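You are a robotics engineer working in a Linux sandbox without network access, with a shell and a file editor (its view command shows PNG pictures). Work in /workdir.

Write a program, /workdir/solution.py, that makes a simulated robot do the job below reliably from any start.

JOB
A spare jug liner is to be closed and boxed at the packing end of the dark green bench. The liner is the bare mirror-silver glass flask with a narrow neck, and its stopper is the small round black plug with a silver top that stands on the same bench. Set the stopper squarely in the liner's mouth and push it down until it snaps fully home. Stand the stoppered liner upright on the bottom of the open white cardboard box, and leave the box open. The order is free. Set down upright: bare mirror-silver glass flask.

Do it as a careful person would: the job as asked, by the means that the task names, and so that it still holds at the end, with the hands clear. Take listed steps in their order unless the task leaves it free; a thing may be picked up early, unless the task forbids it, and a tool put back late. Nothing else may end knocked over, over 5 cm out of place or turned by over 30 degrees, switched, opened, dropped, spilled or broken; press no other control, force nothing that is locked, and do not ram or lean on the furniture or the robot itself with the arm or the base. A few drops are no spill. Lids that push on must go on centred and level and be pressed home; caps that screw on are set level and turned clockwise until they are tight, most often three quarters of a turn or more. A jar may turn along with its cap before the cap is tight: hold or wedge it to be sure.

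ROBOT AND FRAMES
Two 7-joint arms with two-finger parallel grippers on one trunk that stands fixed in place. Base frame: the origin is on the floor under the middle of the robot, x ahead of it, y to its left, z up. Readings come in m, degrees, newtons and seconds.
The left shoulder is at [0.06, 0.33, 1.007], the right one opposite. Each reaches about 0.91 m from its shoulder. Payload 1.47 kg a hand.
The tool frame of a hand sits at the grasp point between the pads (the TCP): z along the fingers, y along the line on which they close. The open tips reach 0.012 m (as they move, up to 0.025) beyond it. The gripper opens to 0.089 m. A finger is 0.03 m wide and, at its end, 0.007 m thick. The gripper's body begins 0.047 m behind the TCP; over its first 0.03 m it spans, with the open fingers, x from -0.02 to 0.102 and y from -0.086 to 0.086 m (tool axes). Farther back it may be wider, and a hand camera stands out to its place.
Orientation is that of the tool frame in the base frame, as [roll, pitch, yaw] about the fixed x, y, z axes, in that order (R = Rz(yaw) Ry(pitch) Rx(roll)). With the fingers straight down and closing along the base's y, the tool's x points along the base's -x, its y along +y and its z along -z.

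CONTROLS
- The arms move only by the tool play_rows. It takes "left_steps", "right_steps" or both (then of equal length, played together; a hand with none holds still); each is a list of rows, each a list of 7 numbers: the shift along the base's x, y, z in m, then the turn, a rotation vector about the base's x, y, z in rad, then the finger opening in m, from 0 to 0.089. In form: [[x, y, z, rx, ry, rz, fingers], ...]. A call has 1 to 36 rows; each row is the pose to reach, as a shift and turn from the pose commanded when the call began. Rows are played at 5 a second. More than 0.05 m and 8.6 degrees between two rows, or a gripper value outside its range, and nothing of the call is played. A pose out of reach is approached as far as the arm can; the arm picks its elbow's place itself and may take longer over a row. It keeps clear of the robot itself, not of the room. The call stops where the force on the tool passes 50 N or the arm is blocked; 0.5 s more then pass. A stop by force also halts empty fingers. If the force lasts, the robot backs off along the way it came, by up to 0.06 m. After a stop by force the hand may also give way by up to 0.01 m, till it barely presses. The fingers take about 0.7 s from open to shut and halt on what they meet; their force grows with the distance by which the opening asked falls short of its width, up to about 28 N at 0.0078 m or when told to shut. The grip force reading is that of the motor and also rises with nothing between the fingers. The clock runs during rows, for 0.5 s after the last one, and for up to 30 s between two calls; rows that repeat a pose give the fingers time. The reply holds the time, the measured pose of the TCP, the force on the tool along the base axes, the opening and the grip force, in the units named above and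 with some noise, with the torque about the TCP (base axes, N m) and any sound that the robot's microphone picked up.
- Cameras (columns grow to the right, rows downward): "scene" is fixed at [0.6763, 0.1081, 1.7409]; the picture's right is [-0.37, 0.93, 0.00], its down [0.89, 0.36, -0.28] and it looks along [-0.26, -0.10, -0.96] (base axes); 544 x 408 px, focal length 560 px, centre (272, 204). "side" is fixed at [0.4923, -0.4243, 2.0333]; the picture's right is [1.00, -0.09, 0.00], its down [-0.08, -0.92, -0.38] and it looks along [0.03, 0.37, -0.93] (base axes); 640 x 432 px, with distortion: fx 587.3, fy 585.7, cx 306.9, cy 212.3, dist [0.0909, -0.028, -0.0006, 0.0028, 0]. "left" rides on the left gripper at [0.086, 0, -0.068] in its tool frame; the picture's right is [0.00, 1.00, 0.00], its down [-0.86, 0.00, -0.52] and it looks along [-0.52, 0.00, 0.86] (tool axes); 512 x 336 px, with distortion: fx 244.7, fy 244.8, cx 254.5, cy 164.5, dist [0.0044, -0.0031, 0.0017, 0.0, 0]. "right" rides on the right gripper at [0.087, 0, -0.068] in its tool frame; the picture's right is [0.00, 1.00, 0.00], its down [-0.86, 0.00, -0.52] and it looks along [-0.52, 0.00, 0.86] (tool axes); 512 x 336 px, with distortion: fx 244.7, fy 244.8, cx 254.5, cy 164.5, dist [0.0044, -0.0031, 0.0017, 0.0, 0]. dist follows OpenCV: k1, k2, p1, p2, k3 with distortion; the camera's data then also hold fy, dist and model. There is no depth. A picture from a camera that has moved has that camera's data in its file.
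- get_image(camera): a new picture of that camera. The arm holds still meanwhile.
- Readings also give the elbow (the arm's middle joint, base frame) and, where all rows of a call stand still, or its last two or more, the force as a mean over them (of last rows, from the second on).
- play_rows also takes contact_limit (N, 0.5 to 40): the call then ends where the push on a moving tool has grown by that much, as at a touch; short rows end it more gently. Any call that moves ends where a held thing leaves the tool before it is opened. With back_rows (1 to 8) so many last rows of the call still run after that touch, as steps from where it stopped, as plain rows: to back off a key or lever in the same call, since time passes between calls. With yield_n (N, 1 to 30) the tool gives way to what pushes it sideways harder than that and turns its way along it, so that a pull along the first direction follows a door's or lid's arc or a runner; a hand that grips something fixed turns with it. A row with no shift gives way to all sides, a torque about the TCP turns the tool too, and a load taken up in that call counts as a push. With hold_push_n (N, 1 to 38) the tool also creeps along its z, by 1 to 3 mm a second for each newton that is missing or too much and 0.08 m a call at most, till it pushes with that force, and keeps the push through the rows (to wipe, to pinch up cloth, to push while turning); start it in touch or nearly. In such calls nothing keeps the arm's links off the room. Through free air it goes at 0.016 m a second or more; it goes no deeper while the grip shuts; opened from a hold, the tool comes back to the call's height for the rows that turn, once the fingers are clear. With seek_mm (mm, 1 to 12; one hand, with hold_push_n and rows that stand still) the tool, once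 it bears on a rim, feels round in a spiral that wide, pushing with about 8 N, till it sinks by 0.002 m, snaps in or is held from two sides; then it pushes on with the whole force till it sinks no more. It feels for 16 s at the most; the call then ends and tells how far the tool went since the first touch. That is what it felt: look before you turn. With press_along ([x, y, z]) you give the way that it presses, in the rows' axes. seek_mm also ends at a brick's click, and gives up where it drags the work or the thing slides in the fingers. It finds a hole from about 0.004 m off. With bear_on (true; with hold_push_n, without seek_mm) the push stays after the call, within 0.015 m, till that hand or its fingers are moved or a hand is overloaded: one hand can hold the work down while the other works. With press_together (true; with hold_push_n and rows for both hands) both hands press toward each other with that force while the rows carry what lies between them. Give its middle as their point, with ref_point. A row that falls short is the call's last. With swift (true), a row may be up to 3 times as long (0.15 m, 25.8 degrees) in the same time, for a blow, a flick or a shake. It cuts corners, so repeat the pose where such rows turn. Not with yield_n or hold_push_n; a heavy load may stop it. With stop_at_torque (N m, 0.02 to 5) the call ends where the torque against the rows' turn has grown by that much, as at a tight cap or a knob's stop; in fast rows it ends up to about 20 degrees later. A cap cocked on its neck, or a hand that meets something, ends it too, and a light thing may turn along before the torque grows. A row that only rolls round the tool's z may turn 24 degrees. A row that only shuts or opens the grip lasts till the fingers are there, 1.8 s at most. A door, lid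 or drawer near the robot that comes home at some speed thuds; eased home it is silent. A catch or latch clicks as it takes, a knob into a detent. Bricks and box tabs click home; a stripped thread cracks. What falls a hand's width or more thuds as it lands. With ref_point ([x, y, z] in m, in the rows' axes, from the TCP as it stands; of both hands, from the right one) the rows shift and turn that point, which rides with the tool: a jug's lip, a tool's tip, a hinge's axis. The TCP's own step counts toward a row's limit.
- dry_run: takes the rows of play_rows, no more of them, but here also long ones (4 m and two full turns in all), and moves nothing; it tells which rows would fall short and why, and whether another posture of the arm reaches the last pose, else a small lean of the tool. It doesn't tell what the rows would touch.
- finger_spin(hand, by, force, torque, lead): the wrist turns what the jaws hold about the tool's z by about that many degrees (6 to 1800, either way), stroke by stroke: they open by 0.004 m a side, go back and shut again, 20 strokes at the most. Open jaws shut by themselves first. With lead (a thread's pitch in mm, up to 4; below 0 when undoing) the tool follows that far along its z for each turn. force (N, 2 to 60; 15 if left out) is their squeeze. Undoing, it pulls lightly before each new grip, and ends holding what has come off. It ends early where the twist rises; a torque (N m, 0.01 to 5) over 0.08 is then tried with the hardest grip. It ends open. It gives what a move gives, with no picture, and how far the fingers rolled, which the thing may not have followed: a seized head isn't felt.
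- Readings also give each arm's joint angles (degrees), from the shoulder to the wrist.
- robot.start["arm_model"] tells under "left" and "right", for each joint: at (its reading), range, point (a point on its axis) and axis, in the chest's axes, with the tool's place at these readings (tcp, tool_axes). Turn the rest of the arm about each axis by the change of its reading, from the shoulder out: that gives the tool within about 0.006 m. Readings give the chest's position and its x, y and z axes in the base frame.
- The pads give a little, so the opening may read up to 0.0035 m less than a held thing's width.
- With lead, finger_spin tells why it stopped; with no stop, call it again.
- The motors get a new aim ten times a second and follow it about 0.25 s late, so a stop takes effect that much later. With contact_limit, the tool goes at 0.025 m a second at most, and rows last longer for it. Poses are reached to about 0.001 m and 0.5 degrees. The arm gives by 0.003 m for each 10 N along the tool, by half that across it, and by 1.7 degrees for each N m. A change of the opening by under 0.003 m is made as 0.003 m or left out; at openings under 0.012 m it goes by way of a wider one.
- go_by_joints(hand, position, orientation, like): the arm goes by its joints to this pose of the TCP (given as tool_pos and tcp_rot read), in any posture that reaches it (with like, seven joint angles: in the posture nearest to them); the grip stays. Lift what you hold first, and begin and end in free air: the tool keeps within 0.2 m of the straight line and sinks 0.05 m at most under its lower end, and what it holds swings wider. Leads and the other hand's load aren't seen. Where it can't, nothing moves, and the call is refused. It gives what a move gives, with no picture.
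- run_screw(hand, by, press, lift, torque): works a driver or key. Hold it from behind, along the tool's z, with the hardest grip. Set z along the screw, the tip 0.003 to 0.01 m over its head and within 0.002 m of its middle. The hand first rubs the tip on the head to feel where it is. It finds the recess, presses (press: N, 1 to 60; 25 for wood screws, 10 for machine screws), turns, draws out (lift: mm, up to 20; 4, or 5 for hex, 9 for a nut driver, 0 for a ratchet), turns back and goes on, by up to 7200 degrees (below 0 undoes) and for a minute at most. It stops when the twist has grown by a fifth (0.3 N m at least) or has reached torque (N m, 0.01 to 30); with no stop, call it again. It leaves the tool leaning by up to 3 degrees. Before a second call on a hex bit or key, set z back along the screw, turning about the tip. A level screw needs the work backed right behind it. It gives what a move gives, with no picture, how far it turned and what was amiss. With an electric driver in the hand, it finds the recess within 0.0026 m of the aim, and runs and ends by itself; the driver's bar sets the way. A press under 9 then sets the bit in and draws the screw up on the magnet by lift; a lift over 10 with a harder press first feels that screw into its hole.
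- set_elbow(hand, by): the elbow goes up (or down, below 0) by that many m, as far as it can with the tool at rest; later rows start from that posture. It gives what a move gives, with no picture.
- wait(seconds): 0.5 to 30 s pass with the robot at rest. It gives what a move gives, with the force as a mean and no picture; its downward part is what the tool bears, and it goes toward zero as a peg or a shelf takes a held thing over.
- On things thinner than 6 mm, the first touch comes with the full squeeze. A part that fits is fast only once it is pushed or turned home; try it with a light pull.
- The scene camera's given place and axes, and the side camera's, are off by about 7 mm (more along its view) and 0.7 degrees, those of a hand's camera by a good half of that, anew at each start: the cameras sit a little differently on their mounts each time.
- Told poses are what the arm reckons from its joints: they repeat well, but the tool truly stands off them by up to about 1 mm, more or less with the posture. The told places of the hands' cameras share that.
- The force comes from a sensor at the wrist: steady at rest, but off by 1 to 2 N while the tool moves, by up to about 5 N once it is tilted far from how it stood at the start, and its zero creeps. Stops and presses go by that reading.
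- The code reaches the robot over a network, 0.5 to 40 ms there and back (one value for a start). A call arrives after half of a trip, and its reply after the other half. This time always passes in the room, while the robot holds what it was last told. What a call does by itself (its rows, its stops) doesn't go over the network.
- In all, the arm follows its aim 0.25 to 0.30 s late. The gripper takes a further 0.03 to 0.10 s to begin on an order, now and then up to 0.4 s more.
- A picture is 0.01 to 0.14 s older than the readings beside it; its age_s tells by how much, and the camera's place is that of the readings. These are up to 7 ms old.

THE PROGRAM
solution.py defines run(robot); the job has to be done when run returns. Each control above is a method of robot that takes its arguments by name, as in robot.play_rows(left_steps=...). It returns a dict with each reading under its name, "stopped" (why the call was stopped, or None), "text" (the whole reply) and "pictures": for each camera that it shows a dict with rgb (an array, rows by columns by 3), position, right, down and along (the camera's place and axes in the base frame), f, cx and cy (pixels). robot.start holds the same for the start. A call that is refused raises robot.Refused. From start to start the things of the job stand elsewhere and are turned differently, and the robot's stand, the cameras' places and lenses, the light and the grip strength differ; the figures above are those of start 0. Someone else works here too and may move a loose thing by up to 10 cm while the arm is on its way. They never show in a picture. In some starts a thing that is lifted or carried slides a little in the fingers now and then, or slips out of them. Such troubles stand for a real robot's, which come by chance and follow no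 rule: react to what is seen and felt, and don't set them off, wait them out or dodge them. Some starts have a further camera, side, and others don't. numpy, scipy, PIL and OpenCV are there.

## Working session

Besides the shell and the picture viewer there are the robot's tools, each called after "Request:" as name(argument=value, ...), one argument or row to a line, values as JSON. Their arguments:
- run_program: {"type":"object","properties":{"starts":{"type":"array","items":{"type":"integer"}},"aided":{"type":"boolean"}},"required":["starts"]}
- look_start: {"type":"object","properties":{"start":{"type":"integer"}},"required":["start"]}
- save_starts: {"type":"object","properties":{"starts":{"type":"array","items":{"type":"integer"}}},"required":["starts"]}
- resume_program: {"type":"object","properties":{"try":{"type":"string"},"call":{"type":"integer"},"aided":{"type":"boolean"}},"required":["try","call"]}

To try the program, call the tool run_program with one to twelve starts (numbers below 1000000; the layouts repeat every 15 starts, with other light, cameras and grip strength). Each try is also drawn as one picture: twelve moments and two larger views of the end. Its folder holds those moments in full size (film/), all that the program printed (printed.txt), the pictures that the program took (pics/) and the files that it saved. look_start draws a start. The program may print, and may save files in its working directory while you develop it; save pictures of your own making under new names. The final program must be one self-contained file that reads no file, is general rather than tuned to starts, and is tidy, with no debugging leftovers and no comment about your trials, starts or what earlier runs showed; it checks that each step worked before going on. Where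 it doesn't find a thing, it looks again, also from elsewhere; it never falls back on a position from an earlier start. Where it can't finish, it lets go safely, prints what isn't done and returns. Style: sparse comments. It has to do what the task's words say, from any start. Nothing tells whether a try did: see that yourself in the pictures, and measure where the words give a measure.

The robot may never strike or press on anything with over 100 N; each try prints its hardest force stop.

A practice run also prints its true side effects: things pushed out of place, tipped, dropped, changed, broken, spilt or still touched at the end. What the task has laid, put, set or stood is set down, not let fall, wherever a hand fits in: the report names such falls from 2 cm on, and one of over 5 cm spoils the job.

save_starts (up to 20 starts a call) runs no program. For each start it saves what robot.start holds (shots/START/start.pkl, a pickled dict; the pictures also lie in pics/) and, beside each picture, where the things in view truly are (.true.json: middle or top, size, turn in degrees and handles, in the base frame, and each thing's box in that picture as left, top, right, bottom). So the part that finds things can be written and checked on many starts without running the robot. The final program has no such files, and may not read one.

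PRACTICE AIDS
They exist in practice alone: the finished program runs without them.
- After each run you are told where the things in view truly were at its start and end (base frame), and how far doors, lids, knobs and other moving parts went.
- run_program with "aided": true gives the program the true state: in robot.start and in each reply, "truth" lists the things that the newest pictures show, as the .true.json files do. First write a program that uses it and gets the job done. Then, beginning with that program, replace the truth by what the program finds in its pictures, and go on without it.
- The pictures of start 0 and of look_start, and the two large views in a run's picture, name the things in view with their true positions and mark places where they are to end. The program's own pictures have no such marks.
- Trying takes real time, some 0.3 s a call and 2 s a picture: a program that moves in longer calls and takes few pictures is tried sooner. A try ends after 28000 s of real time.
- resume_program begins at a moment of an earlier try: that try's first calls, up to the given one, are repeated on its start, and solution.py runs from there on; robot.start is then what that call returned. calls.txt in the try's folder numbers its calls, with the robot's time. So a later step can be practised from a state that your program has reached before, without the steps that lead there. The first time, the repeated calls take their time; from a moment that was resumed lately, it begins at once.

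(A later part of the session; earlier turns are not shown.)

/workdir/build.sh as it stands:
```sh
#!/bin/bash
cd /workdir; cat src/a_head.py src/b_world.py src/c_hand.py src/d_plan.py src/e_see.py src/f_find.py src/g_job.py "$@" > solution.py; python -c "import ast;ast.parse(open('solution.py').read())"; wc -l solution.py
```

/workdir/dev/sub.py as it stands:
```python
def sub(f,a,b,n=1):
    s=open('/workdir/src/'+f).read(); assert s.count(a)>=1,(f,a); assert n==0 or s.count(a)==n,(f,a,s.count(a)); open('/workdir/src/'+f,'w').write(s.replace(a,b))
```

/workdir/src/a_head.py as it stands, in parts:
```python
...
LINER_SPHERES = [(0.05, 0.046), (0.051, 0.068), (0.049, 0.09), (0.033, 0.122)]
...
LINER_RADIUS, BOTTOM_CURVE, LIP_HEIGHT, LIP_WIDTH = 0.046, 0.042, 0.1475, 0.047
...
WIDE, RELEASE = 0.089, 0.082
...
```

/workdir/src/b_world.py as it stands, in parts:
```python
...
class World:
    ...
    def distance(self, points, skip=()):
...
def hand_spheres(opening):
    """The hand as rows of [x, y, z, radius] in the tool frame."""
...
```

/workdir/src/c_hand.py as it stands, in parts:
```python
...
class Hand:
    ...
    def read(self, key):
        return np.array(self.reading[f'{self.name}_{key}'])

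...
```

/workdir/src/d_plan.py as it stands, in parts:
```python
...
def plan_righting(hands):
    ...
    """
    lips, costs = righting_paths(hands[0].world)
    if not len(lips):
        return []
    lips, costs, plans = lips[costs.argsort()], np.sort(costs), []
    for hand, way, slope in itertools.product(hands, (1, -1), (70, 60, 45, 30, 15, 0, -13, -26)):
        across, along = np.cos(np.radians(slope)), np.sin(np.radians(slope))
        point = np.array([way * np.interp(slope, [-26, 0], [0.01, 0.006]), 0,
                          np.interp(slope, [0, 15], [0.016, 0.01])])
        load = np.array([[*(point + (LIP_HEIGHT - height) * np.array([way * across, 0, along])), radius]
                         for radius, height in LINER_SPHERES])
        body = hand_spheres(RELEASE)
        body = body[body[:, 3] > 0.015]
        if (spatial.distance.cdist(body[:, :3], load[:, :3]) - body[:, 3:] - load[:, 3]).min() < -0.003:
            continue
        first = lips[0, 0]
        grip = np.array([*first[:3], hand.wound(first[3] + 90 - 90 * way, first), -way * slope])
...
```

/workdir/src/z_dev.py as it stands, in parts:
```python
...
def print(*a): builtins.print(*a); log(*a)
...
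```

Request:
resume_program(
  try="061_start105",
  call=57,
)

```text
start 105: the program ran to its end; ended at 324 s after 109 calls; force stops 0; side effects: none; picture: runs/073_start105/film.png
truly, at the start (base frame, m): bare glass liner middle [0.611, 0.119, 0.825], turned -22.0 degrees; gift box top [0.606, -0.138, 0.753], turned 128.0 degrees; jug box right flap middle [0.534, -0.047, 0.993], turned to 40.0 degrees (shut -90.0, open 40.0); jug box back flap middle [0.536, -0.193, 1.002], turned to 25.0 degrees (shut -90.0, open 35.0); jug box front flap middle [0.68, -0.08, 0.998], turned to 35.0 degrees (shut -90.0, open 35.0); jug stopper middle [0.6, 0.24, 0.777], turned -90.0 degrees; jug box left flap middle [0.678, -0.23, 0.993], turned to 40.0 degrees (shut -90.0, open 40.0); jug box middle [0.606, -0.138, 0.859], turned 128.0 degrees; silicone seal ring middle [0.748, 0.381, 0.922], turned -127.0 degrees; vacuum jug middle [0.743, 0.366, 0.852], turned 70.0 degrees; silicone seal ring middle [0.699, 0.528, 0.923], turned 50.0 degrees; vacuum jug's liner middle [0.748, 0.381, 0.844], turned -127.0 degrees
truly, at the end (base frame, m): bare glass liner middle [0.607, -0.139, 0.828], turned -14.0 degrees; gift box top [0.606, -0.138, 0.753], turned 128.0 degrees; jug box back flap middle [0.536, -0.193, 1.002], turned to 25.0 degrees (shut -90.0, open 35.0); jug box right flap middle [0.534, -0.047, 0.993], turned to 40.0 degrees (shut -90.0, open 40.0); jug box left flap middle [0.678, -0.23, 0.993], turned to 40.0 degrees (shut -90.0, open 40.0); jug stopper middle [0.607, -0.139, 0.919], turned 78.0 degrees
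truly, parts that move: jug box right flap turns from -90 (shut) to 40 (open) degrees: 40 at the start, 40 to 40 on the way, 40 at the end; jug box back flap turns from -90 (shut) to 35 (open) degrees: 25 at the start, 25 to 25 on the way, 25 at the end; jug box front flap turns from -90 (shut) to 35 (open) degrees: 35 at the start, 35 to 35 on the way, 35 at the end; jug box left flap turns from -90 (shut) to 40 (open) degrees: 40 at the start, 40 to 40 on the way, 40 at the end
Done: the stoppered liner stands upright in the open box.
```

```bash
cd /workdir && cat runs/071_start126/log.txt | grep -v "fit \|search\|plan_view" | cut -c1-420 | head -50; echo; head -12 runs/072_start120/log.txt | cut -c1-300; sed -n 44,56p runs/072_start120/calls.txt
```

```text
[16] find_edge 0.45999999999999996
[16] find_jugs 5678
[19] locate (array([0.5573, 0.2441, 0.7499]), array([ 0.    ,  0.0005, -0.0031, -0.0005, -0.0002, -0.0001]))
[21] locate (array([0.5564, 0.2467, 0.75  ]), array([-0.0009, -0.0014, -0.0049,  0.0007, -0.0007, -0.0002]))
[23] locate (array([0.5565, 0.2467, 0.75  ]), array([-0.0009, -0.0014, -0.0045,  0.0012, -0.0006, -0.0003]))
[23] walk_round ('left', array([0.5565, 0.2467, 0.75  ]))
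[30] locate_fallen (array([  0.5792,   0.0262,   0.796 , 316.8958]), None)
[30] plan_righting [('right', array([  0.5766,   0.0286,   0.796 , -43.1042,   0.    ]), array([ 0.5346,  0.0607,  0.9025, -8.1042, 90.    ])), ('right', array([   0.5766,    0.0286,    0.796 , -223.1042,    0.    ]), array([   0.5346,    0.0607,    0.9025, -188.1042,  -90.    ])), ('right', array([  0.5766,   0.0286,   0.796 , -43.1042,  13.    ]), array([  0.5346,   0.0607,   0.9025,  -8.1042, 103.    ]))]
[33] reaches (True, 'every row is in reach')
[36] grasp 0.0464
   call 37 179.9 play_rows None tilt None stopped in row 8 (right hand): the held thing left the tool; the commanded pose is now the measured one
Setback: the right hand was stopped on its way (stopped in row 8 (right hand): the held thing left the tool; the commanded pose is now the measured one).
[54] find_edge 0.45599999999999996
[54] find_jugs 6034
[56] locate_tipped (None, array([0.5564, 0.2463, 0.75  ]))
[62] locate_fallen (array([  0.587 ,   0.0182,   0.7959, 321.084 ]), None)
[62] plan_righting [('right', array([  0.5843,   0.0204,   0.796 , -38.916 ,   0.    ]), array([  0.5022,   0.0067,   0.9025, -38.916 ,  90.    ])), ('right', array([   0.5843,    0.0204,    0.796 , -218.916 ,    0.    ]), array([   0.5022,    0.0067,    0.9025, -218.916 ,  -90.    ])), ('right', array([  0.5843,   0.0204,   0.796 , -38.916 ,  13.    ]), array([  0.5022,   0.0067,   0.9025, -38.916 , 103.    ]))]
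[65] reaches (True, 'every row is in reach')
[68] grasp 0.046
   call 70 250.6 play_rows None tilt None stopped in row 4 (right hand): the force on the tool changed by as much as was asked; the commanded pose now l
[70] touch_down 0.009800000000000031
[75] plan_transfer ('left', array([ 0.5564,  0.2463,  0.796 , 70.4559,  0.    ]), np.float64(0.03))
[79] locate (array([0.5032, 0.0058, 0.7502]), array([-0.0009, -0.0016, -0.0039,  0.0012, -0.0005, -0.0002]))
[79] walk_round ('left', array([0.5032, 0.0058, 0.7502]))
[79] plan_transfer ('left', array([ 0.5564,  0.2463,  0.796 , 55.4559,  0.    ]), np.float64(0.03))
[81] locate (array([0.5566, 0.2466, 0.7501]), array([-0.0009, -0.0016, -0.0037,  0.0014, -0.0004, -0.0001]))
[81] plan_transfer ('left', array([ 0.5566,  0.2466,  0.7961, 70.4853,  0.    ]), np.float64(0.0301))
[83] locate (array([0.5566, 0.2464, 0.7501]), array([-0.0009, -0.0016, -0.0037,  0.0019, -0.0003, -0.0001]))
[86] grasp 0.0684
[89] take 0.7100000000000001
[89] plan_end [ 0.5032  0.0058  0.8882 58.8344  0.0014]
[91] measure_grip [-0.0016 -0.0002 -0.0081  0.0014]
[91] locate (array([0.5034, 0.006 , 0.7503]), array([-0.0009, -0.0016, -0.0036,  0.0019, -0.0005, -0.0001]))
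[91] plan_end [ 0.5034  0.006   0.8883 58.8625  0.0014]
[93] measure_grip [-0.0016 -0.0001 -0.0079  0.0014]
[95] measure_grip [-0.0018  0.0001 -0.0077  0.0014]
   call 98 294.7 play_rows None tilt None stopped in row 6 (left hand): the force on the tool changed by as much as was asked; the commanded pose now li
[98] touch_down 0.02354547153526998
[99] measure_grip [-0.0017  0.0001 -0.0077  0.0014]
   call 102 299.3 play_rows None tilt None stopped in row 5 (left hand): the force on the tool changed by as much as was asked; the commanded pose now li
[102] touch_down 0.023573077581801938
[103] measure_grip [-0.002  -0.     -0.0078  0.0015]
   call 106 304.6 play_rows None tilt None stopped in row 9 (left hand): the force on the tool changed by as much as was asked; the commanded pose now li
[106] touch_down 0.011963589681938336
[106] enter_mouth None
   call 113 312.7 play_rows snap tilt None None
[114] press True
[116] plan_transfer ('right', array([  0.5041,   0.0045,   0.934 , -72.997 , -10.    ]), np.float64(0.0128))
[121] locate (array([0.5017, 0.0102, 0.8877]), array([-0.0001,  0.0015, -0.0098, -0.0008,  0.    ,  0.    ]))
[123] locate (array([0.5023, 0.0068, 0.8878]), array([ 0.0011, -0.0009, -0.0124,  0.0004,  0.0007,  0.0001]))

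   call 2 96.7 play_rows thud, thud tilt None None
[7] plan_view [ 0.5629  0.2271  1.1551 34.1048  0.    ]
[9] plan_view [ 0.4584  0.0637  1.1551 12.6713  0.    ]
[12] plan_view [ 0.4756 -0.0002  1.1551 -6.8763  0.    ]
[14] plan_view [  0.5155  -0.189    1.1551 -29.2894   0.    ]
[17] search [[0.598, 32.0, 0.615, -0.13], [0.371, 32.0, 0.635, -0.165], [0.361, 32.0, 0.575, -0.09]]
[17] fit ('Box', array([  0.611 ,  -0.137 , 127.0776,  39.5339,  27.9071,  40.0736,  25.8001]), 0.31)
[17] find_edge 0.504
[17] find_jugs 5294
[17] search [[0.285, 0.0, 0.752, 0.386], [0.139, 0.0, 0.524, 0.05], [0.123, 0.0, 0.716, 0.46]]
[17] search [[0.272, 0.0, 0.766, 0.406], [0.189, 0.0, 0.738, 0.376], [0.188, 0.0, 0.802, 0.432]]
[17] search [[0.478, 6.0, 0.624, 0.12], [0.38, 24.0, 0.536, -0.024], [0.346, 9.0, 0.7, 0.26]]
44 82.7 s wait
45 88.5 s play_rows
46 94.1 s play_rows
47 94.1 s get_image
48 94.2 s get_image
49 95.3 s wait
50 96.7 s play_rows
51 97.8 s wait
52 99.0 s play_rows
53 100.2 s play_rows
54 100.2 s get_image
55 100.3 s get_image
56 103.0 s play_rows
```

View /workdir/runs/072_start120/film.png

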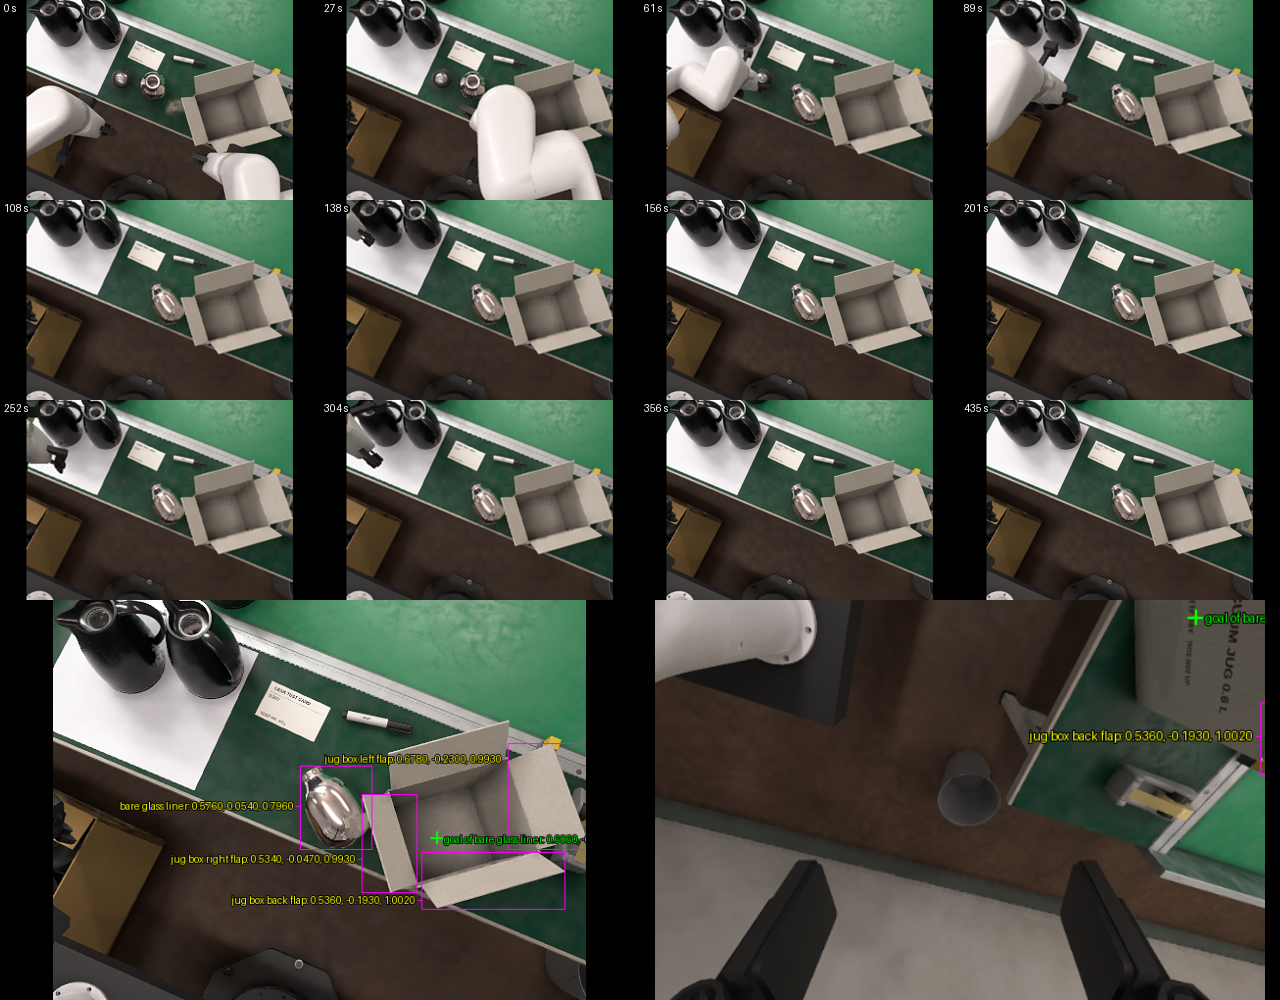

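```bash
cd /workdir && cat > /tmp/palm.py <<'EOF'
exec(''.join(open(f'src/{n}.py').read() for n in 'a_head b_world'.split()))
for way in (1,-1):
  for slope in (70,60,45,30,15,0,-13,-26):
    across, along = np.cos(np.radians(slope)), np.sin(np.radians(slope)); out=[]
    for z in (0.016,0.013,0.01,0.007,0.004):
        point = np.array([way * np.interp(slope, [-26, 0], [0.01, 0.006]), 0, z])
        load = np.array([[*(point + (LIP_HEIGHT - height) * np.array([way * across, 0, along])), radius] for radius, height in LINER_SPHERES])
        body = hand_spheres(RELEASE); body = body[body[:, 3] > 0.015]
        out.append(round((spatial.distance.cdist(body[:, :3], load[:, :3]) - body[:, 3:] - load[:, 3]).min(),4))
    print(way,slope,out)
EOF
python /tmp/palm.py | sed 's/np.float64//g'; sed -n 44,62p runs/066_start120/calls.txt
```

```text
1 70 [(0.0499), (0.047), (0.044), (0.041), (0.0381)]
1 60 [(0.0487), (0.0457), (0.0428), (0.0398), (0.0369)]
1 45 [(0.0458), (0.0428), (0.0399), (0.037), (0.0341)]
1 30 [(0.0417), (0.0388), (0.0359), (0.033), (0.0302)]
1 15 [(0.0365), (0.0337), (0.0309), (0.028), (0.0252)]
1 0 [(0.0222), (0.0192), (0.0162), (0.0132), (0.0103)]
1 -13 [(0.0017), (-0.0012), (-0.0042), (-0.0071), (-0.01)]
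1 -26 [(-0.0206), (-0.0236), (-0.0265), (-0.0295), (-0.0324)]
-1 70 [(0.0499), (0.047), (0.044), (0.041), (0.0381)]
-1 60 [(0.0487), (0.0457), (0.0428), (0.0398), (0.0369)]
-1 45 [(0.0458), (0.0428), (0.0399), (0.037), (0.0341)]
-1 30 [(0.0417), (0.0388), (0.0359), (0.033), (0.0302)]
-1 15 [(0.0365), (0.0337), (0.0309), (0.028), (0.0252)]
-1 0 [(0.0299), (0.0275), (0.025), (0.0222), (0.0194)]
-1 -13 [(0.0201), (0.0179), (0.0157), (0.0136), (0.0115)]
-1 -26 [(0.0096), (0.0075), (0.0055), (0.0035), (0.0016)]
44 82.7 s wait
45 88.5 s play_rows
46 94.1 s play_rows
47 94.1 s get_image
48 94.2 s get_image
49 97.6 s play_rows
50 97.6 s get_image
51 99.9 s play_rows
52 99.9 s get_image
53 102.3 s play_rows
54 109.1 s play_rows
55 112.2 s play_rows
56 113.7 s play_rows
57 115.9 s play_rows
58 117.8 s play_rows
59 117.8 s get_image
60 122.7 s play_rows
61 126.1 s play_rows
62 126.1 s get_image
```

```bash
cd /workdir && python - <<'EOF'
import sys; sys.path.insert(0,'dev')
from sub import sub
sub('d_plan.py', "np.interp(slope, [0, 15], [0.016, 0.01])])", "np.interp(slope, [-13, 0, 30, 60], [0.012, 0.005, 0.005, 0.01])])")
EOF
./build.sh src/z_dev.py; OMP_NUM_THREADS=1 python dev/mc_out.py 24 | cut -c1-200 | grep "noplan\|bad"
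```

```text
1727 solution.py
360 noplan 19 [0.012 0.016 0.027 0.028 0.028 0.031 0.035 0.037 0.037 0.04  0.046 0.053 0.054 0.059 0.059 0.064 0.067 0.078 0.086]
bad exit 2
```

Request:
resume_program(
  try="066_start126",
  call=60,
)

```text
start 126: the program ran to its end; ended at 322 s after 113 calls; force stops 0; side effects: none; picture: runs/074_start126/film.png
truly, at the start (base frame, m): bare glass liner middle [0.6, 0.027, 0.825], turned -144.0 degrees; gift box top [0.619, -0.216, 0.753], turned -67.0 degrees; jug box front flap middle [0.533, -0.254, 0.998], turned to 35.0 degrees (shut -90.0, open 35.0); jug box left flap middle [0.572, -0.109, 0.993], turned to 40.0 degrees (shut -90.0, open 40.0); jug stopper middle [0.55, 0.24, 0.777], turned -90.0 degrees; jug box right flap middle [0.665, -0.323, 0.993], turned to 40.0 degrees (shut -90.0, open 40.0); jug box back flap middle [0.7, -0.181, 1.002], turned to 25.0 degrees (shut -90.0, open 35.0); silicone seal ring middle [0.698, 0.381, 0.922], turned -127.0 degrees; jug box middle [0.619, -0.216, 0.859], turned -67.0 degrees; vacuum jug middle [0.693, 0.366, 0.852], turned 70.0 degrees; vacuum jug's liner middle [0.698, 0.381, 0.844], turned -127.0 degrees; silicone seal ring middle [0.649, 0.528, 0.923], turned 50.0 degrees; vacuum jug middle [0.658, 0.515, 0.852], turned 125.0 degrees; leak test card middle [0.68, 0.2, 0.75], turned -93.0 degrees; jug base middle [0.698, 0.381, 0.759], turned 70.0 degrees; packing paper middle [0.614, 0.49, 0.75], its own corners [[0.464, 0.67, 0.75], [0.464, 0.31, 0.75], [0.764, 0.31, 0.75], [0.764, 0.67, 0.75]], 100% lying open
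truly, at the end (base frame, m): bare glass liner middle [0.623, -0.222, 0.828], turned -138.0 degrees; jug box front flap middle [0.536, -0.26, 0.998], turned to 35.0 degrees (shut -90.0, open 35.0); jug box left flap middle [0.574, -0.112, 0.99], turned to 46.9 degrees (shut -90.0, open 40.0); jug box right flap middle [0.669, -0.328, 0.993], turned to 40.0 degrees (shut -90.0, open 40.0); jug stopper middle [0.623, -0.222, 0.919], turned -72.0 degrees; jug box back flap middle [0.703, -0.186, 1.002], turned to 25.0 degrees (shut -90.0, open 35.0); silicone seal ring middle [0.698, 0.381, 0.922], turned -127.0 degrees; jug box middle [0.622, -0.222, 0.859], turned -66.0 degrees; silicone seal ring middle [0.649, 0.528, 0.923], turned 50.0 degrees
truly, parts that move: jug box front flap turns from -90 (shut) to 35 (open) degrees: 35 at the start, 35 to 35 on the way, 35 at the end; jug box left flap turns from -90 (shut) to 40 (open) degrees: 40 at the start, 40 to 46.9 on the way, 46.9 at the end; jug box right flap turns from -90 (shut) to 40 (open) degrees: 40 at the start, 40 to 40 on the way, 40 at the end; jug box back flap turns from -90 (shut) to 35 (open) degrees: 25 at the start, 25 to 25 on the way, 25 at the end
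Done: the stoppered liner stands upright in the open box.
```

Request:
resume_program(
  try="066_start120",
  call=59,
)

```text
start 120: the program ran to its end; ended at 360 s after 130 calls; force stops 0; side effects: none; picture: runs/075_start120/film.png
truly, at the start (base frame, m): bare glass liner middle [0.611, 0.119, 0.825], turned -22.0 degrees; gift box top [0.606, -0.138, 0.753], turned 128.0 degrees; jug box back flap middle [0.536, -0.193, 1.002], turned to 25.0 degrees (shut -90.0, open 35.0); jug box right flap middle [0.534, -0.047, 0.993], turned to 40.0 degrees (shut -90.0, open 40.0); jug box front flap middle [0.68, -0.08, 0.998], turned to 35.0 degrees (shut -90.0, open 35.0); jug box left flap middle [0.678, -0.23, 0.993], turned to 40.0 degrees (shut -90.0, open 40.0); jug box middle [0.606, -0.138, 0.859], turned 128.0 degrees; jug stopper middle [0.6, 0.24, 0.777], turned -90.0 degrees; silicone seal ring middle [0.748, 0.381, 0.922], turned -127.0 degrees; vacuum jug middle [0.743, 0.366, 0.852], turned 70.0 degrees; vacuum jug's liner middle [0.748, 0.381, 0.844], turned -127.0 degrees; leak test card middle [0.73, 0.2, 0.75], turned -93.0 degrees; silicone seal ring middle [0.699, 0.528, 0.923], turned 50.0 degrees
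truly, at the end (base frame, m): bare glass liner middle [0.607, -0.139, 0.828], turned -21.0 degrees; gift box top [0.606, -0.138, 0.753], turned 128.0 degrees; jug box back flap middle [0.536, -0.193, 1.002], turned to 25.0 degrees (shut -90.0, open 35.0); jug box right flap middle [0.534, -0.047, 0.993], turned to 40.0 degrees (shut -90.0, open 40.0); jug box left flap middle [0.678, -0.23, 0.993], turned to 40.0 degrees (shut -90.0, open 40.0); jug stopper middle [0.607, -0.139, 0.919], turned -140.0 degrees
truly, parts that move: jug box back flap turns from -90 (shut) to 35 (open) degrees: 25 at the start, 25 to 25 on the way, 25 at the end; jug box right flap turns from -90 (shut) to 40 (open) degrees: 40 at the start, 40 to 40 on the way, 40 at the end; jug box front flap turns from -90 (shut) to 35 (open) degrees: 35 at the start, 35 to 35 on the way, 35 at the end; jug box left flap turns from -90 (shut) to 40 (open) degrees: 40 at the start, 40 to 40 on the way, 40 at the end
Done: the stoppered liner stands upright in the open box.
```

```bash
cd /workdir && cat runs/074_start126/log.txt | grep -v "search\|plan_view\|Shape\|Round" | cut -c1-330 | head -60; python - <<'EOF'
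import pickle
r=pickle.load(open('dev/mc_out.pkl','rb'))
for x in r:
    if x[2]=='ok' and min(x[4])<0.004: print(x)
EOF
```

```text
[16] fit ('Box', array([  0.6201,  -0.2209, 113.1383,  38.9361,  33.9457,  40.0549,  29.932 ]), 0.36)
[16] find_edge 0.45999999999999996
[16] find_jugs 5613
[19] locate (array([0.5571, 0.2443, 0.7499]), array([-0.    ,  0.0005, -0.0031, -0.0005, -0.0002, -0.0001]))
[21] locate (array([0.5561, 0.2466, 0.75  ]), array([-0.0011, -0.0011, -0.0045,  0.0006, -0.0009, -0.0002]))
[23] locate (array([0.5563, 0.2467, 0.75  ]), array([-0.001 , -0.0014, -0.0039,  0.0009, -0.0007, -0.0005]))
[23] walk_round ('left', array([0.5563, 0.2467, 0.75  ]))
[30] locate_fallen (array([  0.5737,   0.0201,   0.7959, 313.0042]), None)
[30] plan_righting [('right', array([  0.5713,   0.0227,   0.796 , -46.9958,   0.    ]), array([  0.5344,   0.0599,   0.9025, -11.9958,  90.    ])), ('right', array([   0.5713,    0.0227,    0.796 , -226.9958,    0.    ]), array([   0.5344,    0.0599,    0.9025, -191.9958,  -90.    ])), ('left', array([  0.5713,   0.0227,   0.79
[33] reaches (True, 'every row is in reach')
[36] grasp 0.046
   call 38 186.6 play_rows None tilt None stopped in row 4 (right hand): the force on the tool changed by as much as was asked; the commanded pose now l
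[38] touch_down 0.011099999999999999
[43] plan_transfer ('left', array([ 0.5563,  0.2467,  0.796 , 70.4922,  0.    ]), np.float64(0.03))
[46] locate (array([0.5353, 0.0554, 0.7502]), array([-0.001 , -0.0015, -0.0035,  0.0009, -0.0006, -0.0004]))
[46] walk_round ('left', array([0.5353, 0.0554, 0.7502]))
[46] plan_transfer ('left', array([ 0.5563,  0.2467,  0.796 , 55.4922,  0.    ]), np.float64(0.03))
[48] locate (array([0.5567, 0.2463, 0.75  ]), array([-0.001 , -0.0015, -0.0034,  0.001 , -0.0005, -0.0003]))
[48] plan_transfer ('left', array([ 0.5567,  0.2463,  0.796 , 70.4542,  0.    ]), np.float64(0.03))
[50] locate (array([0.5568, 0.2462, 0.7501]), array([-0.001 , -0.0015, -0.0034,  0.0012, -0.0005, -0.0004]))
[53] grasp 0.0684
[56] take 0.28
[56] plan_end [ 0.5353  0.0554  0.8882 65.0009 -0.0016]
[58] measure_grip [-0.0016  0.0001 -0.0078 -0.0016]
[58] locate (array([0.5353, 0.0556, 0.7502]), array([-0.0008, -0.0015, -0.0033,  0.0013, -0.0011, -0.0011]))
[58] plan_end [ 0.5353  0.0556  0.8882 65.0185 -0.0016]
[60] measure_grip [-0.0012  0.0003 -0.0083 -0.0016]
[62] measure_grip [-0.0015 -0.0002 -0.0085 -0.0015]
   call 65 231.2 play_rows None tilt None stopped in row 11 (left hand): the force on the tool changed by as much as was asked; the commanded pose now l
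[65] touch_down 0.011127190450181068
[65] enter_mouth None
   call 72 239.2 play_rows snap tilt None None
[73] press True
[75] plan_transfer ('right', array([  0.5352,   0.0551,   0.934 , -70.9604, -10.    ]), np.float64(0.0134))
[80] locate (array([0.5314, 0.0604, 0.8877]), array([-0.    ,  0.0015, -0.0097, -0.001 , -0.0001, -0.    ]))
[82] locate (array([0.532 , 0.057 , 0.8878]), array([ 0.0013, -0.0008, -0.0123,  0.0002,  0.0007,  0.    ]))
[84] locate (array([0.5324, 0.0569, 0.8878]), array([ 0.0013, -0.0008, -0.0131,  0.0004,  0.0008,  0.0002]))
[84] walk_round ('right', array([0.5324, 0.0569, 0.8878]))
[87] fit ('Box', array([  0.6207,  -0.2219, 113.3892,  41.3242,  34.4103,  40.3456,  22.2883]), 0.65)
[87] plan_transfer ('right', array([  0.5324,   0.0569,   0.9338, -25.6636,   0.    ]), np.float64(0.0126))
[90] locate (array([0.5327, 0.0571, 0.8877]), array([ 0.0013, -0.0007, -0.0134,  0.0007,  0.0007,  0.0001]))
[90] plan_transfer ('right', array([  0.5327,   0.0571,   0.9337, -10.6771,   0.    ]), np.float64(0.0126))
[93] locate (array([0.5327, 0.0569, 0.8877]), array([ 0.0013, -0.0007, -0.0134,  0.0007,  0.0008, -0.0006]))
[96] grasp 0.0696
[99] take 2.87
[99] plan_end [  0.6207  -0.2219   0.823  -24.0692  -0.0419]
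[101] measure_grip [-0.0002  0.0002  0.0004 -0.0419]
[101] fit ('Box', array([  0.6213,  -0.2222, 113.4197,  41.6567,  34.7138,  40.3502,  22.137 ]), 0.75)
[101] plan_end [  0.6213  -0.2222   0.823  -24.1058  -0.0419]
[104] measure_grip [-0.0003  0.0002  0.0003 -0.0419]
   call 105 308.8 play_rows None tilt None stopped in row 15 (right hand): the force on the tool changed by as much as was asked; the commanded pose now 
[105] touch_down 0.011705734809750457
[109] locate (array([ 0.6216, -0.2216,  0.8909]), array([ 0.0012, -0.0008, -0.0131,  0.0008,  0.0011, -0.0001]))
Done: the stoppered liner stands upright in the open box.
cpu 14.594322942
(2, 13, 'ok', 0.1600875930960833, [-0.1, 0.099, 0.035, 0.035, 0.035, 0.035], 'left', array([  0.56289103,   0.1636051 ,   0.9025    , 118.8127441 ,
       -75.        ]))
(3, 0, 'ok', 0.1366976818309656, [0.024, 0.099, 0.035, 0.035, -0.1, -0.1], 'left', array([5.76353526e-01, 1.07406523e-01, 9.02500000e-01, 2.89991678e+02,
       1.03000000e+02]))
```

View /workdir/runs/074_start126/film.png

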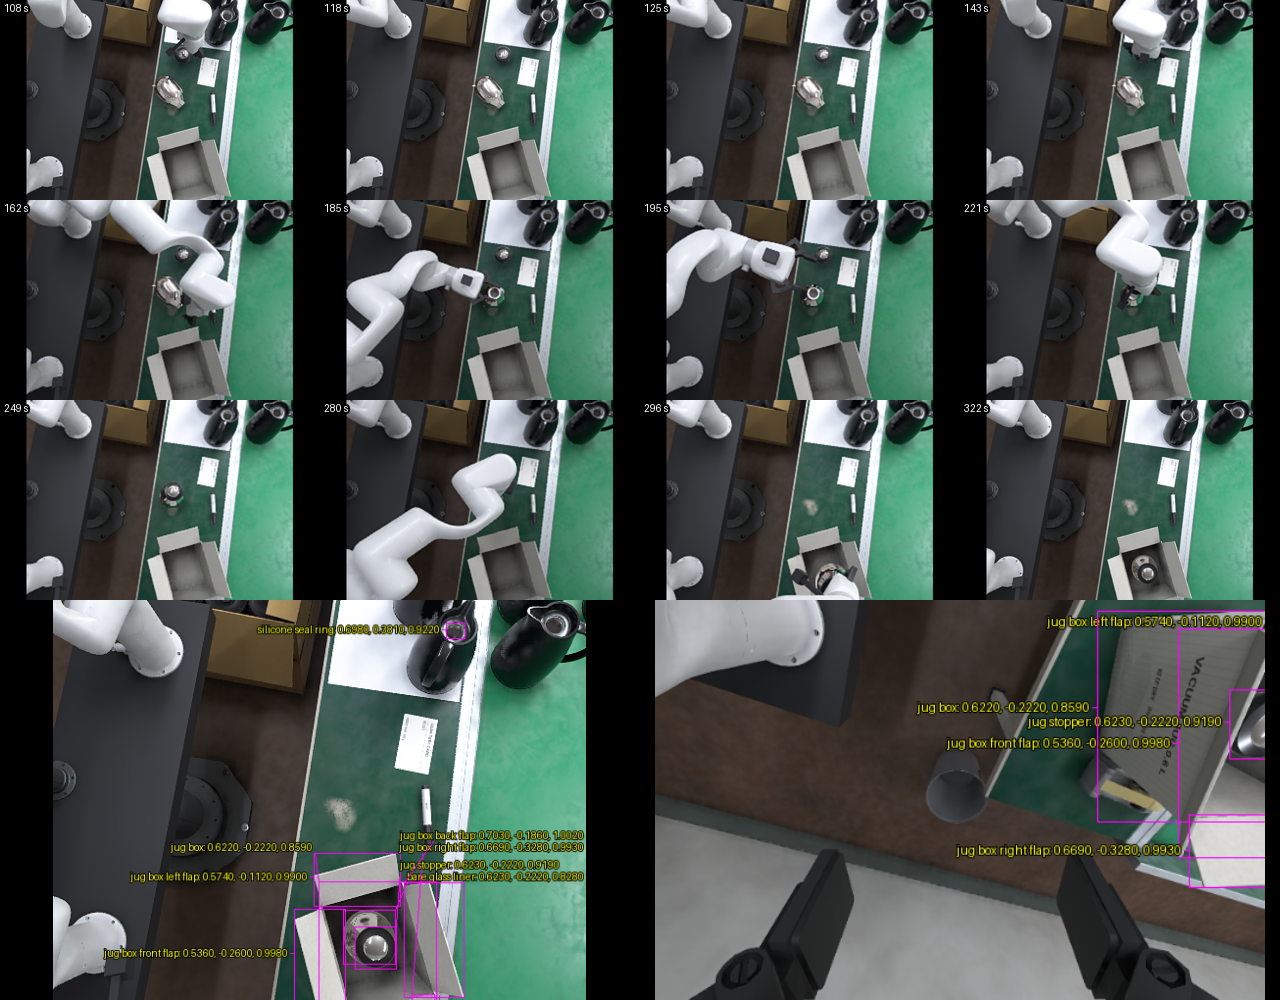

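```bash
cd /workdir && cat src/z_state.py src/z_watch.py src/z_step.py; sed -n 76,106p runs/074_start126/calls.txt; grep "Box\|plan_view" runs/071_start126/log.txt | head -14 | cut -c1-200;  grep "Box\|plan_view" runs/074_start126/log.txt | head -14 | cut -c1-200
```

```text
def run(robot):
    np.set_printoptions(precision=3, suppress=True, linewidth=200)
    job = Job(robot); w = job.world; h = job.hands[1]
    w.box = np.array([0.619, -0.216, -67, *FLAP_ANGLES]); w.edge = 0.455
    print(h.pose, h.read('joint angles'))
    goal = np.array([0.33, -0.33, TRAVEL_HEIGHT, -70, 0])
    path, clear = h.route(goal); print(path, clear)
    h.reaches(np.linspace(h.pose, path[-1], 8)[1:]); print(h.reading['text'][:700])
    print(h.follow(path), h.reading['text'][:500], h.pose)
    tcp, axes = h.frames(goal)[:2]
    h.call('go_by_joints', hand='right', position=tcp[0].tolist(), orientation=Rotation.from_matrix(axes[0]).as_euler('xyz', degrees=True).tolist(), like=[8, -37, -4, 119, -3, 98, -106])
    print(h.reading['text'][:300], h.measured()[0], h.read('joint angles'))

_old_note = Spy.note
def _note(s, r, name, k):
    _old_note(s, r, name, k)
    if name in ('play_rows', 'set_elbow') and getattr(s, 'watch', False):
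        T = {t['name']: t for t in s.r.get_image(camera='side').get('truth', [])}
        b, f = T.get('jug box'), T.get('jug box right flap')
        log('WATCH', s.n, s.last['t'], traceback.extract_stack()[-6].name, traceback.extract_stack()[-7].name, b and (b['centre'], b['yaw']), f and f['centre'], 'R', s.last['right_tool_pos'], s.last['right_tcp_rot'], s.last['right_elbow'], s.last['right_joint angles'], s.last['right_force'])
Spy.note = _note
_old_up = Job.stand_liner_up
def _up(self):
    SPY.watch = True
    _old_up(self)
    for h in self.hands: h.park()
    raise SystemExit
Job.stand_liner_up = _up
_run2 = run
def run(robot):
    try: _run2(robot)
    except SystemExit: pass


def run(robot):
    np.set_printoptions(precision=3, suppress=True, linewidth=200)
    job = Job(robot); w = job.world; hand = job.hands[0]
    def truth():
        T = {}
        for cam in ('side', 'left'):
            for t in robot.get_image(camera=cam)['truth']: T[t['name']] = t
        return T
    T = truth()
    w.liner = np.array([*T['bare glass liner']['centre'][:2], BENCH]); w.stopper = np.array([*T['jug stopper']['centre'][:2], BENCH])
    b = T['jug box']; w.box = np.array([*b['centre'][:2], b['yaw'], *FLAP_ANGLES]); w.edge = w.stopper[0] - 0.1
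    print('liner', w.liner, 'stopper', w.stopper, 'pose', hand.pose)
    goal = plan_view(hand, w.stopper + 0.05 * UP, 0.15, hand.pose[3])
    path, clear = hand.route(goal)
    print(path, clear)
    corners = [hand.pose.copy(), *path]
    for a, b in zip(corners, corners[1:]):
        n = int(np.linalg.norm((b - a) * [1, 1, 1, 0.002, 0.002]) / 0.02) + 1
        if np.allclose(a, b): continue
        for p in np.linspace(a, b, n + 1)[1:]:
            hand.follow(p); t = truth().get('bare glass liner')
            body = hand.body()
            gap = (solid_distance(body[:, :3], LINER_SOLID, *standing(w.liner)) - body[:, 3]).min()
            print(hand.reading['t'], hand.pose, 'gap', round(gap, 3), 'F', hand.read('force'), t and (t['centre'], t['tilt']))
76 133.0 s play_rows
77 139.7 s play_rows
78 143.3 s play_rows
79 143.3 s get_image
80 148.6 s play_rows
81 148.7 s get_image
82 152.6 s play_rows
83 152.6 s get_image
84 154.1 s set_elbow
85 156.2 s play_rows
86 156.2 s get_image
87 159.5 s play_rows
88 159.5 s get_image
89 161.8 s play_rows
90 161.8 s get_image
91 166.6 s play_rows
92 171.4 s play_rows
93 171.4 s dry_run
94 173.0 s play_rows
95 175.7 s play_rows
96 177.4 s play_rows
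97 185.2 s play_rows
98 186.6 s play_rows
99 188.1 s play_rows
100 189.9 s play_rows
101 192.1 s play_rows
102 195.0 s play_rows
103 196.6 s play_rows
104 200.9 s play_rows
105 204.3 s play_rows
106 204.3 s get_image
[6] plan_view [ 0.5629  0.2271  1.1551 34.1227  0.    ]
[8] plan_view [ 0.4584  0.0636  1.1551 12.6889  0.    ]
[11] plan_view [ 0.4755 -0.0002  1.1551 -6.8609  0.    ]
[13] plan_view [  0.5155  -0.189    1.1551 -29.2705   0.    ]
[16] fit ('Box', array([  0.6203,  -0.2209, 113.1611,  38.8594,  33.9079,  40.0504,  30.7361]), 0.37)
[16] plan_view [  0.5577   0.216    0.8803 265.0404   0.    ]
[19] plan_view [  0.5358   0.259    0.8803 145.2206   0.    ]
[21] plan_view [ 0.5549  0.2436  0.8646 65.5012  0.    ]
[23] plan_view [ 0.5818  0.0429  0.913  84.5412 15.    ]
[26] plan_view [  0.5646   0.035    0.913  144.5412  15.    ]
[28] plan_view [  0.5876   0.0246   0.8963 184.5412  15.    ]
[44] plan_view [ 0.5629  0.2271  1.1551 34.1227  0.    ]
[46] plan_view [ 0.4584  0.0636  1.1551 12.6889  0.    ]
[49] plan_view [ 0.4755 -0.0002  1.1551 -6.8609  0.    ]
[6] plan_view [ 0.5629  0.2271  1.1551 34.1227  0.    ]
[8] plan_view [ 0.4584  0.0636  1.1551 12.6889  0.    ]
[11] plan_view [ 0.4755 -0.0002  1.1551 -6.8609  0.    ]
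[13] plan_view [  0.5155  -0.189    1.1551 -29.2705   0.    ]
[16] fit ('Box', array([  0.6201,  -0.2209, 113.1383,  38.9361,  33.9457,  40.0549,  29.932 ]), 0.36)
[16] plan_view [  0.5557   0.216    0.8803 265.0012   0.    ]
[19] plan_view [  0.5357   0.2591   0.8803 145.2393   0.    ]
[21] plan_view [ 0.5546  0.2435  0.8646 65.481   0.    ]
[23] plan_view [ 0.5857  0.0429  0.913  84.7327 15.    ]
[26] plan_view [  0.5685   0.0349   0.913  144.7327  15.    ]
[28] plan_view [  0.5916   0.0246   0.8963 184.7327  15.    ]
[43] plan_view [ 0.5527  0.0784  0.9813 45.3568  0.    ]
[46] plan_view [ 0.5572  0.2486  0.8563 65.4922  0.    ]
[56] plan_view [ 0.5421  0.0693  0.9591 65.0009  0.    ]
```

```bash
cd /workdir && cat > src/z_peek.py <<'EOF'


def run(robot):
    print({k: v for k, v in robot.start.items() if k.startswith(('right_', 'left_')) and k.endswith(('pos', 'rot', 'elbow', 'angles'))})
EOF
./build.sh src/z_peek.py
```

```text
1656 solution.py
```

Request:
resume_program(
  try="074_start126",
  call=92,
)

```text
start 126: the program ran to its end; ended at 171 s after 0 calls; force stops 0; side effects: liner tipped; picture: runs/076_start126/film.png
truly, at the start (base frame, m): bare glass liner middle [0.6, 0.027, 0.825], turned -144.0 degrees; gift box top [0.619, -0.216, 0.753], turned -67.0 degrees; jug box front flap middle [0.533, -0.254, 0.998], turned to 35.0 degrees (shut -90.0, open 35.0); jug box left flap middle [0.572, -0.109, 0.993], turned to 40.0 degrees (shut -90.0, open 40.0); jug stopper middle [0.55, 0.24, 0.777], turned -90.0 degrees; jug box right flap middle [0.665, -0.323, 0.993], turned to 40.0 degrees (shut -90.0, open 40.0); jug box back flap middle [0.7, -0.181, 1.002], turned to 25.0 degrees (shut -90.0, open 35.0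); silicone seal ring middle [0.698, 0.381, 0.922], turned -127.0 degrees; jug box middle [0.619, -0.216, 0.859], turned -67.0 degrees; vacuum jug middle [0.693, 0.366, 0.852], turned 70.0 degrees; vacuum jug's liner middle [0.698, 0.381, 0.844], turned -127.0 degrees; silicone seal ring middle [0.649, 0.528, 0.923], turned 50.0 degrees; vacuum jug middle [0.658, 0.515, 0.852], turned 125.0 degrees; leak test card middle [0.68, 0.2, 0.75], turned -93.0 degrees; jug base middle [0.698, 0.381, 0.759], turned 70.0 degrees; packing paper middle [0.614, 0.49, 0.75], its own corners [[0.464, 0.67, 0.75], [0.464, 0.31, 0.75], [0.764, 0.31, 0.75], [0.764, 0.67, 0.75]], 100% lying open
truly, at the end (base frame, m): bare glass liner middle [0.524, 0.076, 0.796], turned -133.0 degrees; gift box top [0.619, -0.216, 0.753], turned -67.0 degrees; marker pen middle [0.72, 0.04, 0.759], turned -80.0 degrees; jug box left flap middle [0.572, -0.109, 0.993], turned to 40.0 degrees (shut -90.0, open 40.0); leak test card middle [0.68, 0.2, 0.75], turned -93.0 degrees; jug box middle [0.619, -0.216, 0.859], turned -67.0 degrees; jug stopper middle [0.556, 0.247, 0.777], turned -53.0 degrees; jug box back flap middle [0.7, -0.181, 1.002], turned to 25.0 degrees (shut -90.0, open 35.0); jug box front flap middle [0.533, -0.254, 0.998], turned to 35.0 degrees (shut -90.0, open 35.0); vacuum jug middle [0.693, 0.366, 0.852], turned 70.0 degrees; jug box right flap middle [0.665, -0.323, 0.993], turned to 40.0 degrees (shut -90.0, open 40.0); vacuum jug's liner middle [0.698, 0.381, 0.844], turned -127.0 degrees; silicone seal ring middle [0.698, 0.381, 0.922], turned -127.0 degrees; jug base middle [0.698, 0.381, 0.759], turned 70.0 degrees; tape dispenser middle [0.67, -0.38, 0.786], turned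 0.0 degrees; silicone seal ring middle [0.649, 0.528, 0.923], turned 50.0 degrees
truly, parts that move: jug box front flap turns from -90 (shut) to 35 (open) degrees: 35 at the start, 35 to 35 on the way, 35 at the end; jug box left flap turns from -90 (shut) to 40 (open) degrees: 40 at the start, 40 to 40 on the way, 40 at the end; jug box right flap turns from -90 (shut) to 40 (open) degrees: 40 at the start, 40 to 40 on the way, 40 at the end; jug box back flap turns from -90 (shut) to 35 (open) degrees: 25 at the start, 25 to 25 on the way, 25 at the end
{'left_tool_pos': [0.3302, 0.3303, 1.1499], 'left_tcp_rot': [180.0, 0.1, -110.3], 'left_joint angles': [9.4, -37.2, -5.5, 119.0, -3.5, 98.1, -105.8], 'left_elbow': [-0.0729, 0.357, 1.2721], 'right_tool_pos': [0.5752, 0.0177, 0.8507], 'right_tcp_rot': [-179.8, 0.0, 133.0], 'right_joint angles': [21.4, 37.1, 16.6, 85.8, -11.6, 59.0, -92.2], 'right_elbow': [0.2571, -0.237, 1.2101]}
```

Request:
resume_program(
  try="074_start126",
  call=96,
)

```text
start 126: the program ran to its end; ended at 177 s after 0 calls; force stops 0; side effects: liner tipped; liner is still touched; picture: runs/077_start126/film.png
truly, at the start (base frame, m): bare glass liner middle [0.6, 0.027, 0.825], turned -144.0 degrees; gift box top [0.619, -0.216, 0.753], turned -67.0 degrees; jug box front flap middle [0.533, -0.254, 0.998], turned to 35.0 degrees (shut -90.0, open 35.0); jug box left flap middle [0.572, -0.109, 0.993], turned to 40.0 degrees (shut -90.0, open 40.0); jug stopper middle [0.55, 0.24, 0.777], turned -90.0 degrees; jug box right flap middle [0.665, -0.323, 0.993], turned to 40.0 degrees (shut -90.0, open 40.0); jug box back flap middle [0.7, -0.181, 1.002], turned to 25.0 degrees (shut -90.0, open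 35.0); silicone seal ring middle [0.698, 0.381, 0.922], turned -127.0 degrees; jug box middle [0.619, -0.216, 0.859], turned -67.0 degrees; vacuum jug middle [0.693, 0.366, 0.852], turned 70.0 degrees; vacuum jug's liner middle [0.698, 0.381, 0.844], turned -127.0 degrees; silicone seal ring middle [0.649, 0.528, 0.923], turned 50.0 degrees; vacuum jug middle [0.658, 0.515, 0.852], turned 125.0 degrees; leak test card middle [0.68, 0.2, 0.75], turned -93.0 degrees; jug base middle [0.698, 0.381, 0.759], turned 70.0 degrees; packing paper middle [0.614, 0.49, 0.75], its own corners [[0.464, 0.67, 0.75], [0.464, 0.31, 0.75], [0.764, 0.31, 0.75], [0.764, 0.67, 0.75]], 100% lying open
truly, at the end (base frame, m): bare glass liner middle [0.522, 0.075, 0.796], turned -137.0 degrees; gift box top [0.622, -0.222, 0.753], turned -66.0 degrees; marker pen middle [0.72, 0.04, 0.759], turned -80.0 degrees; leak test card middle [0.68, 0.2, 0.75], turned -93.0 degrees; jug box left flap middle [0.574, -0.112, 0.99], turned to 46.9 degrees (shut -90.0, open 40.0); jug stopper middle [0.556, 0.247, 0.777], turned -53.0 degrees; jug box middle [0.622, -0.222, 0.859], turned -66.0 degrees; jug box back flap middle [0.703, -0.186, 1.002], turned to 25.0 degrees (shut -90.0, open 35.0); jug box front flap middle [0.536, -0.26, 0.998], turned to 35.0 degrees (shut -90.0, open 35.0); vacuum jug middle [0.693, 0.366, 0.852], turned 70.0 degrees; vacuum jug's liner middle [0.698, 0.381, 0.844], turned -127.0 degrees; jug base middle [0.698, 0.381, 0.759], turned 70.0 degrees; silicone seal ring middle [0.698, 0.381, 0.922], turned -127.0 degrees; jug box right flap middle [0.669, -0.328, 0.993], turned to 40.0 degrees (shut -90.0, open 40.0); tape dispenser middle [0.67, -0.38, 0.786],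 turned 0.0 degrees; silicone seal ring middle [0.649, 0.528, 0.923], turned 50.0 degrees
truly, parts that move: jug box front flap turns from -90 (shut) to 35 (open) degrees: 35 at the start, 35 to 35 on the way, 35 at the end; jug box left flap turns from -90 (shut) to 40 (open) degrees: 40 at the start, 40 to 46.9 on the way, 46.9 at the end; jug box right flap turns from -90 (shut) to 40 (open) degrees: 40 at the start, 40 to 40 on the way, 40 at the end; jug box back flap turns from -90 (shut) to 35 (open) degrees: 25 at the start, 25 to 25 on the way, 25 at the end
{'left_tool_pos': [0.3303, 0.3303, 1.1499], 'left_tcp_rot': [180.0, 0.1, -110.3], 'left_joint angles': [9.4, -37.2, -5.5, 119.0, -3.5, 98.1, -105.8], 'left_elbow': [-0.0729, 0.3571, 1.272], 'right_tool_pos': [0.5748, 0.0181, 0.8012], 'right_tcp_rot': [-179.8, 0.1, 133.0], 'right_joint angles': [21.8, 41.2, 15.8, 87.7, -13.1, 53.2, -91.2], 'right_elbow': [0.2691, -0.2309, 1.1943]}
```

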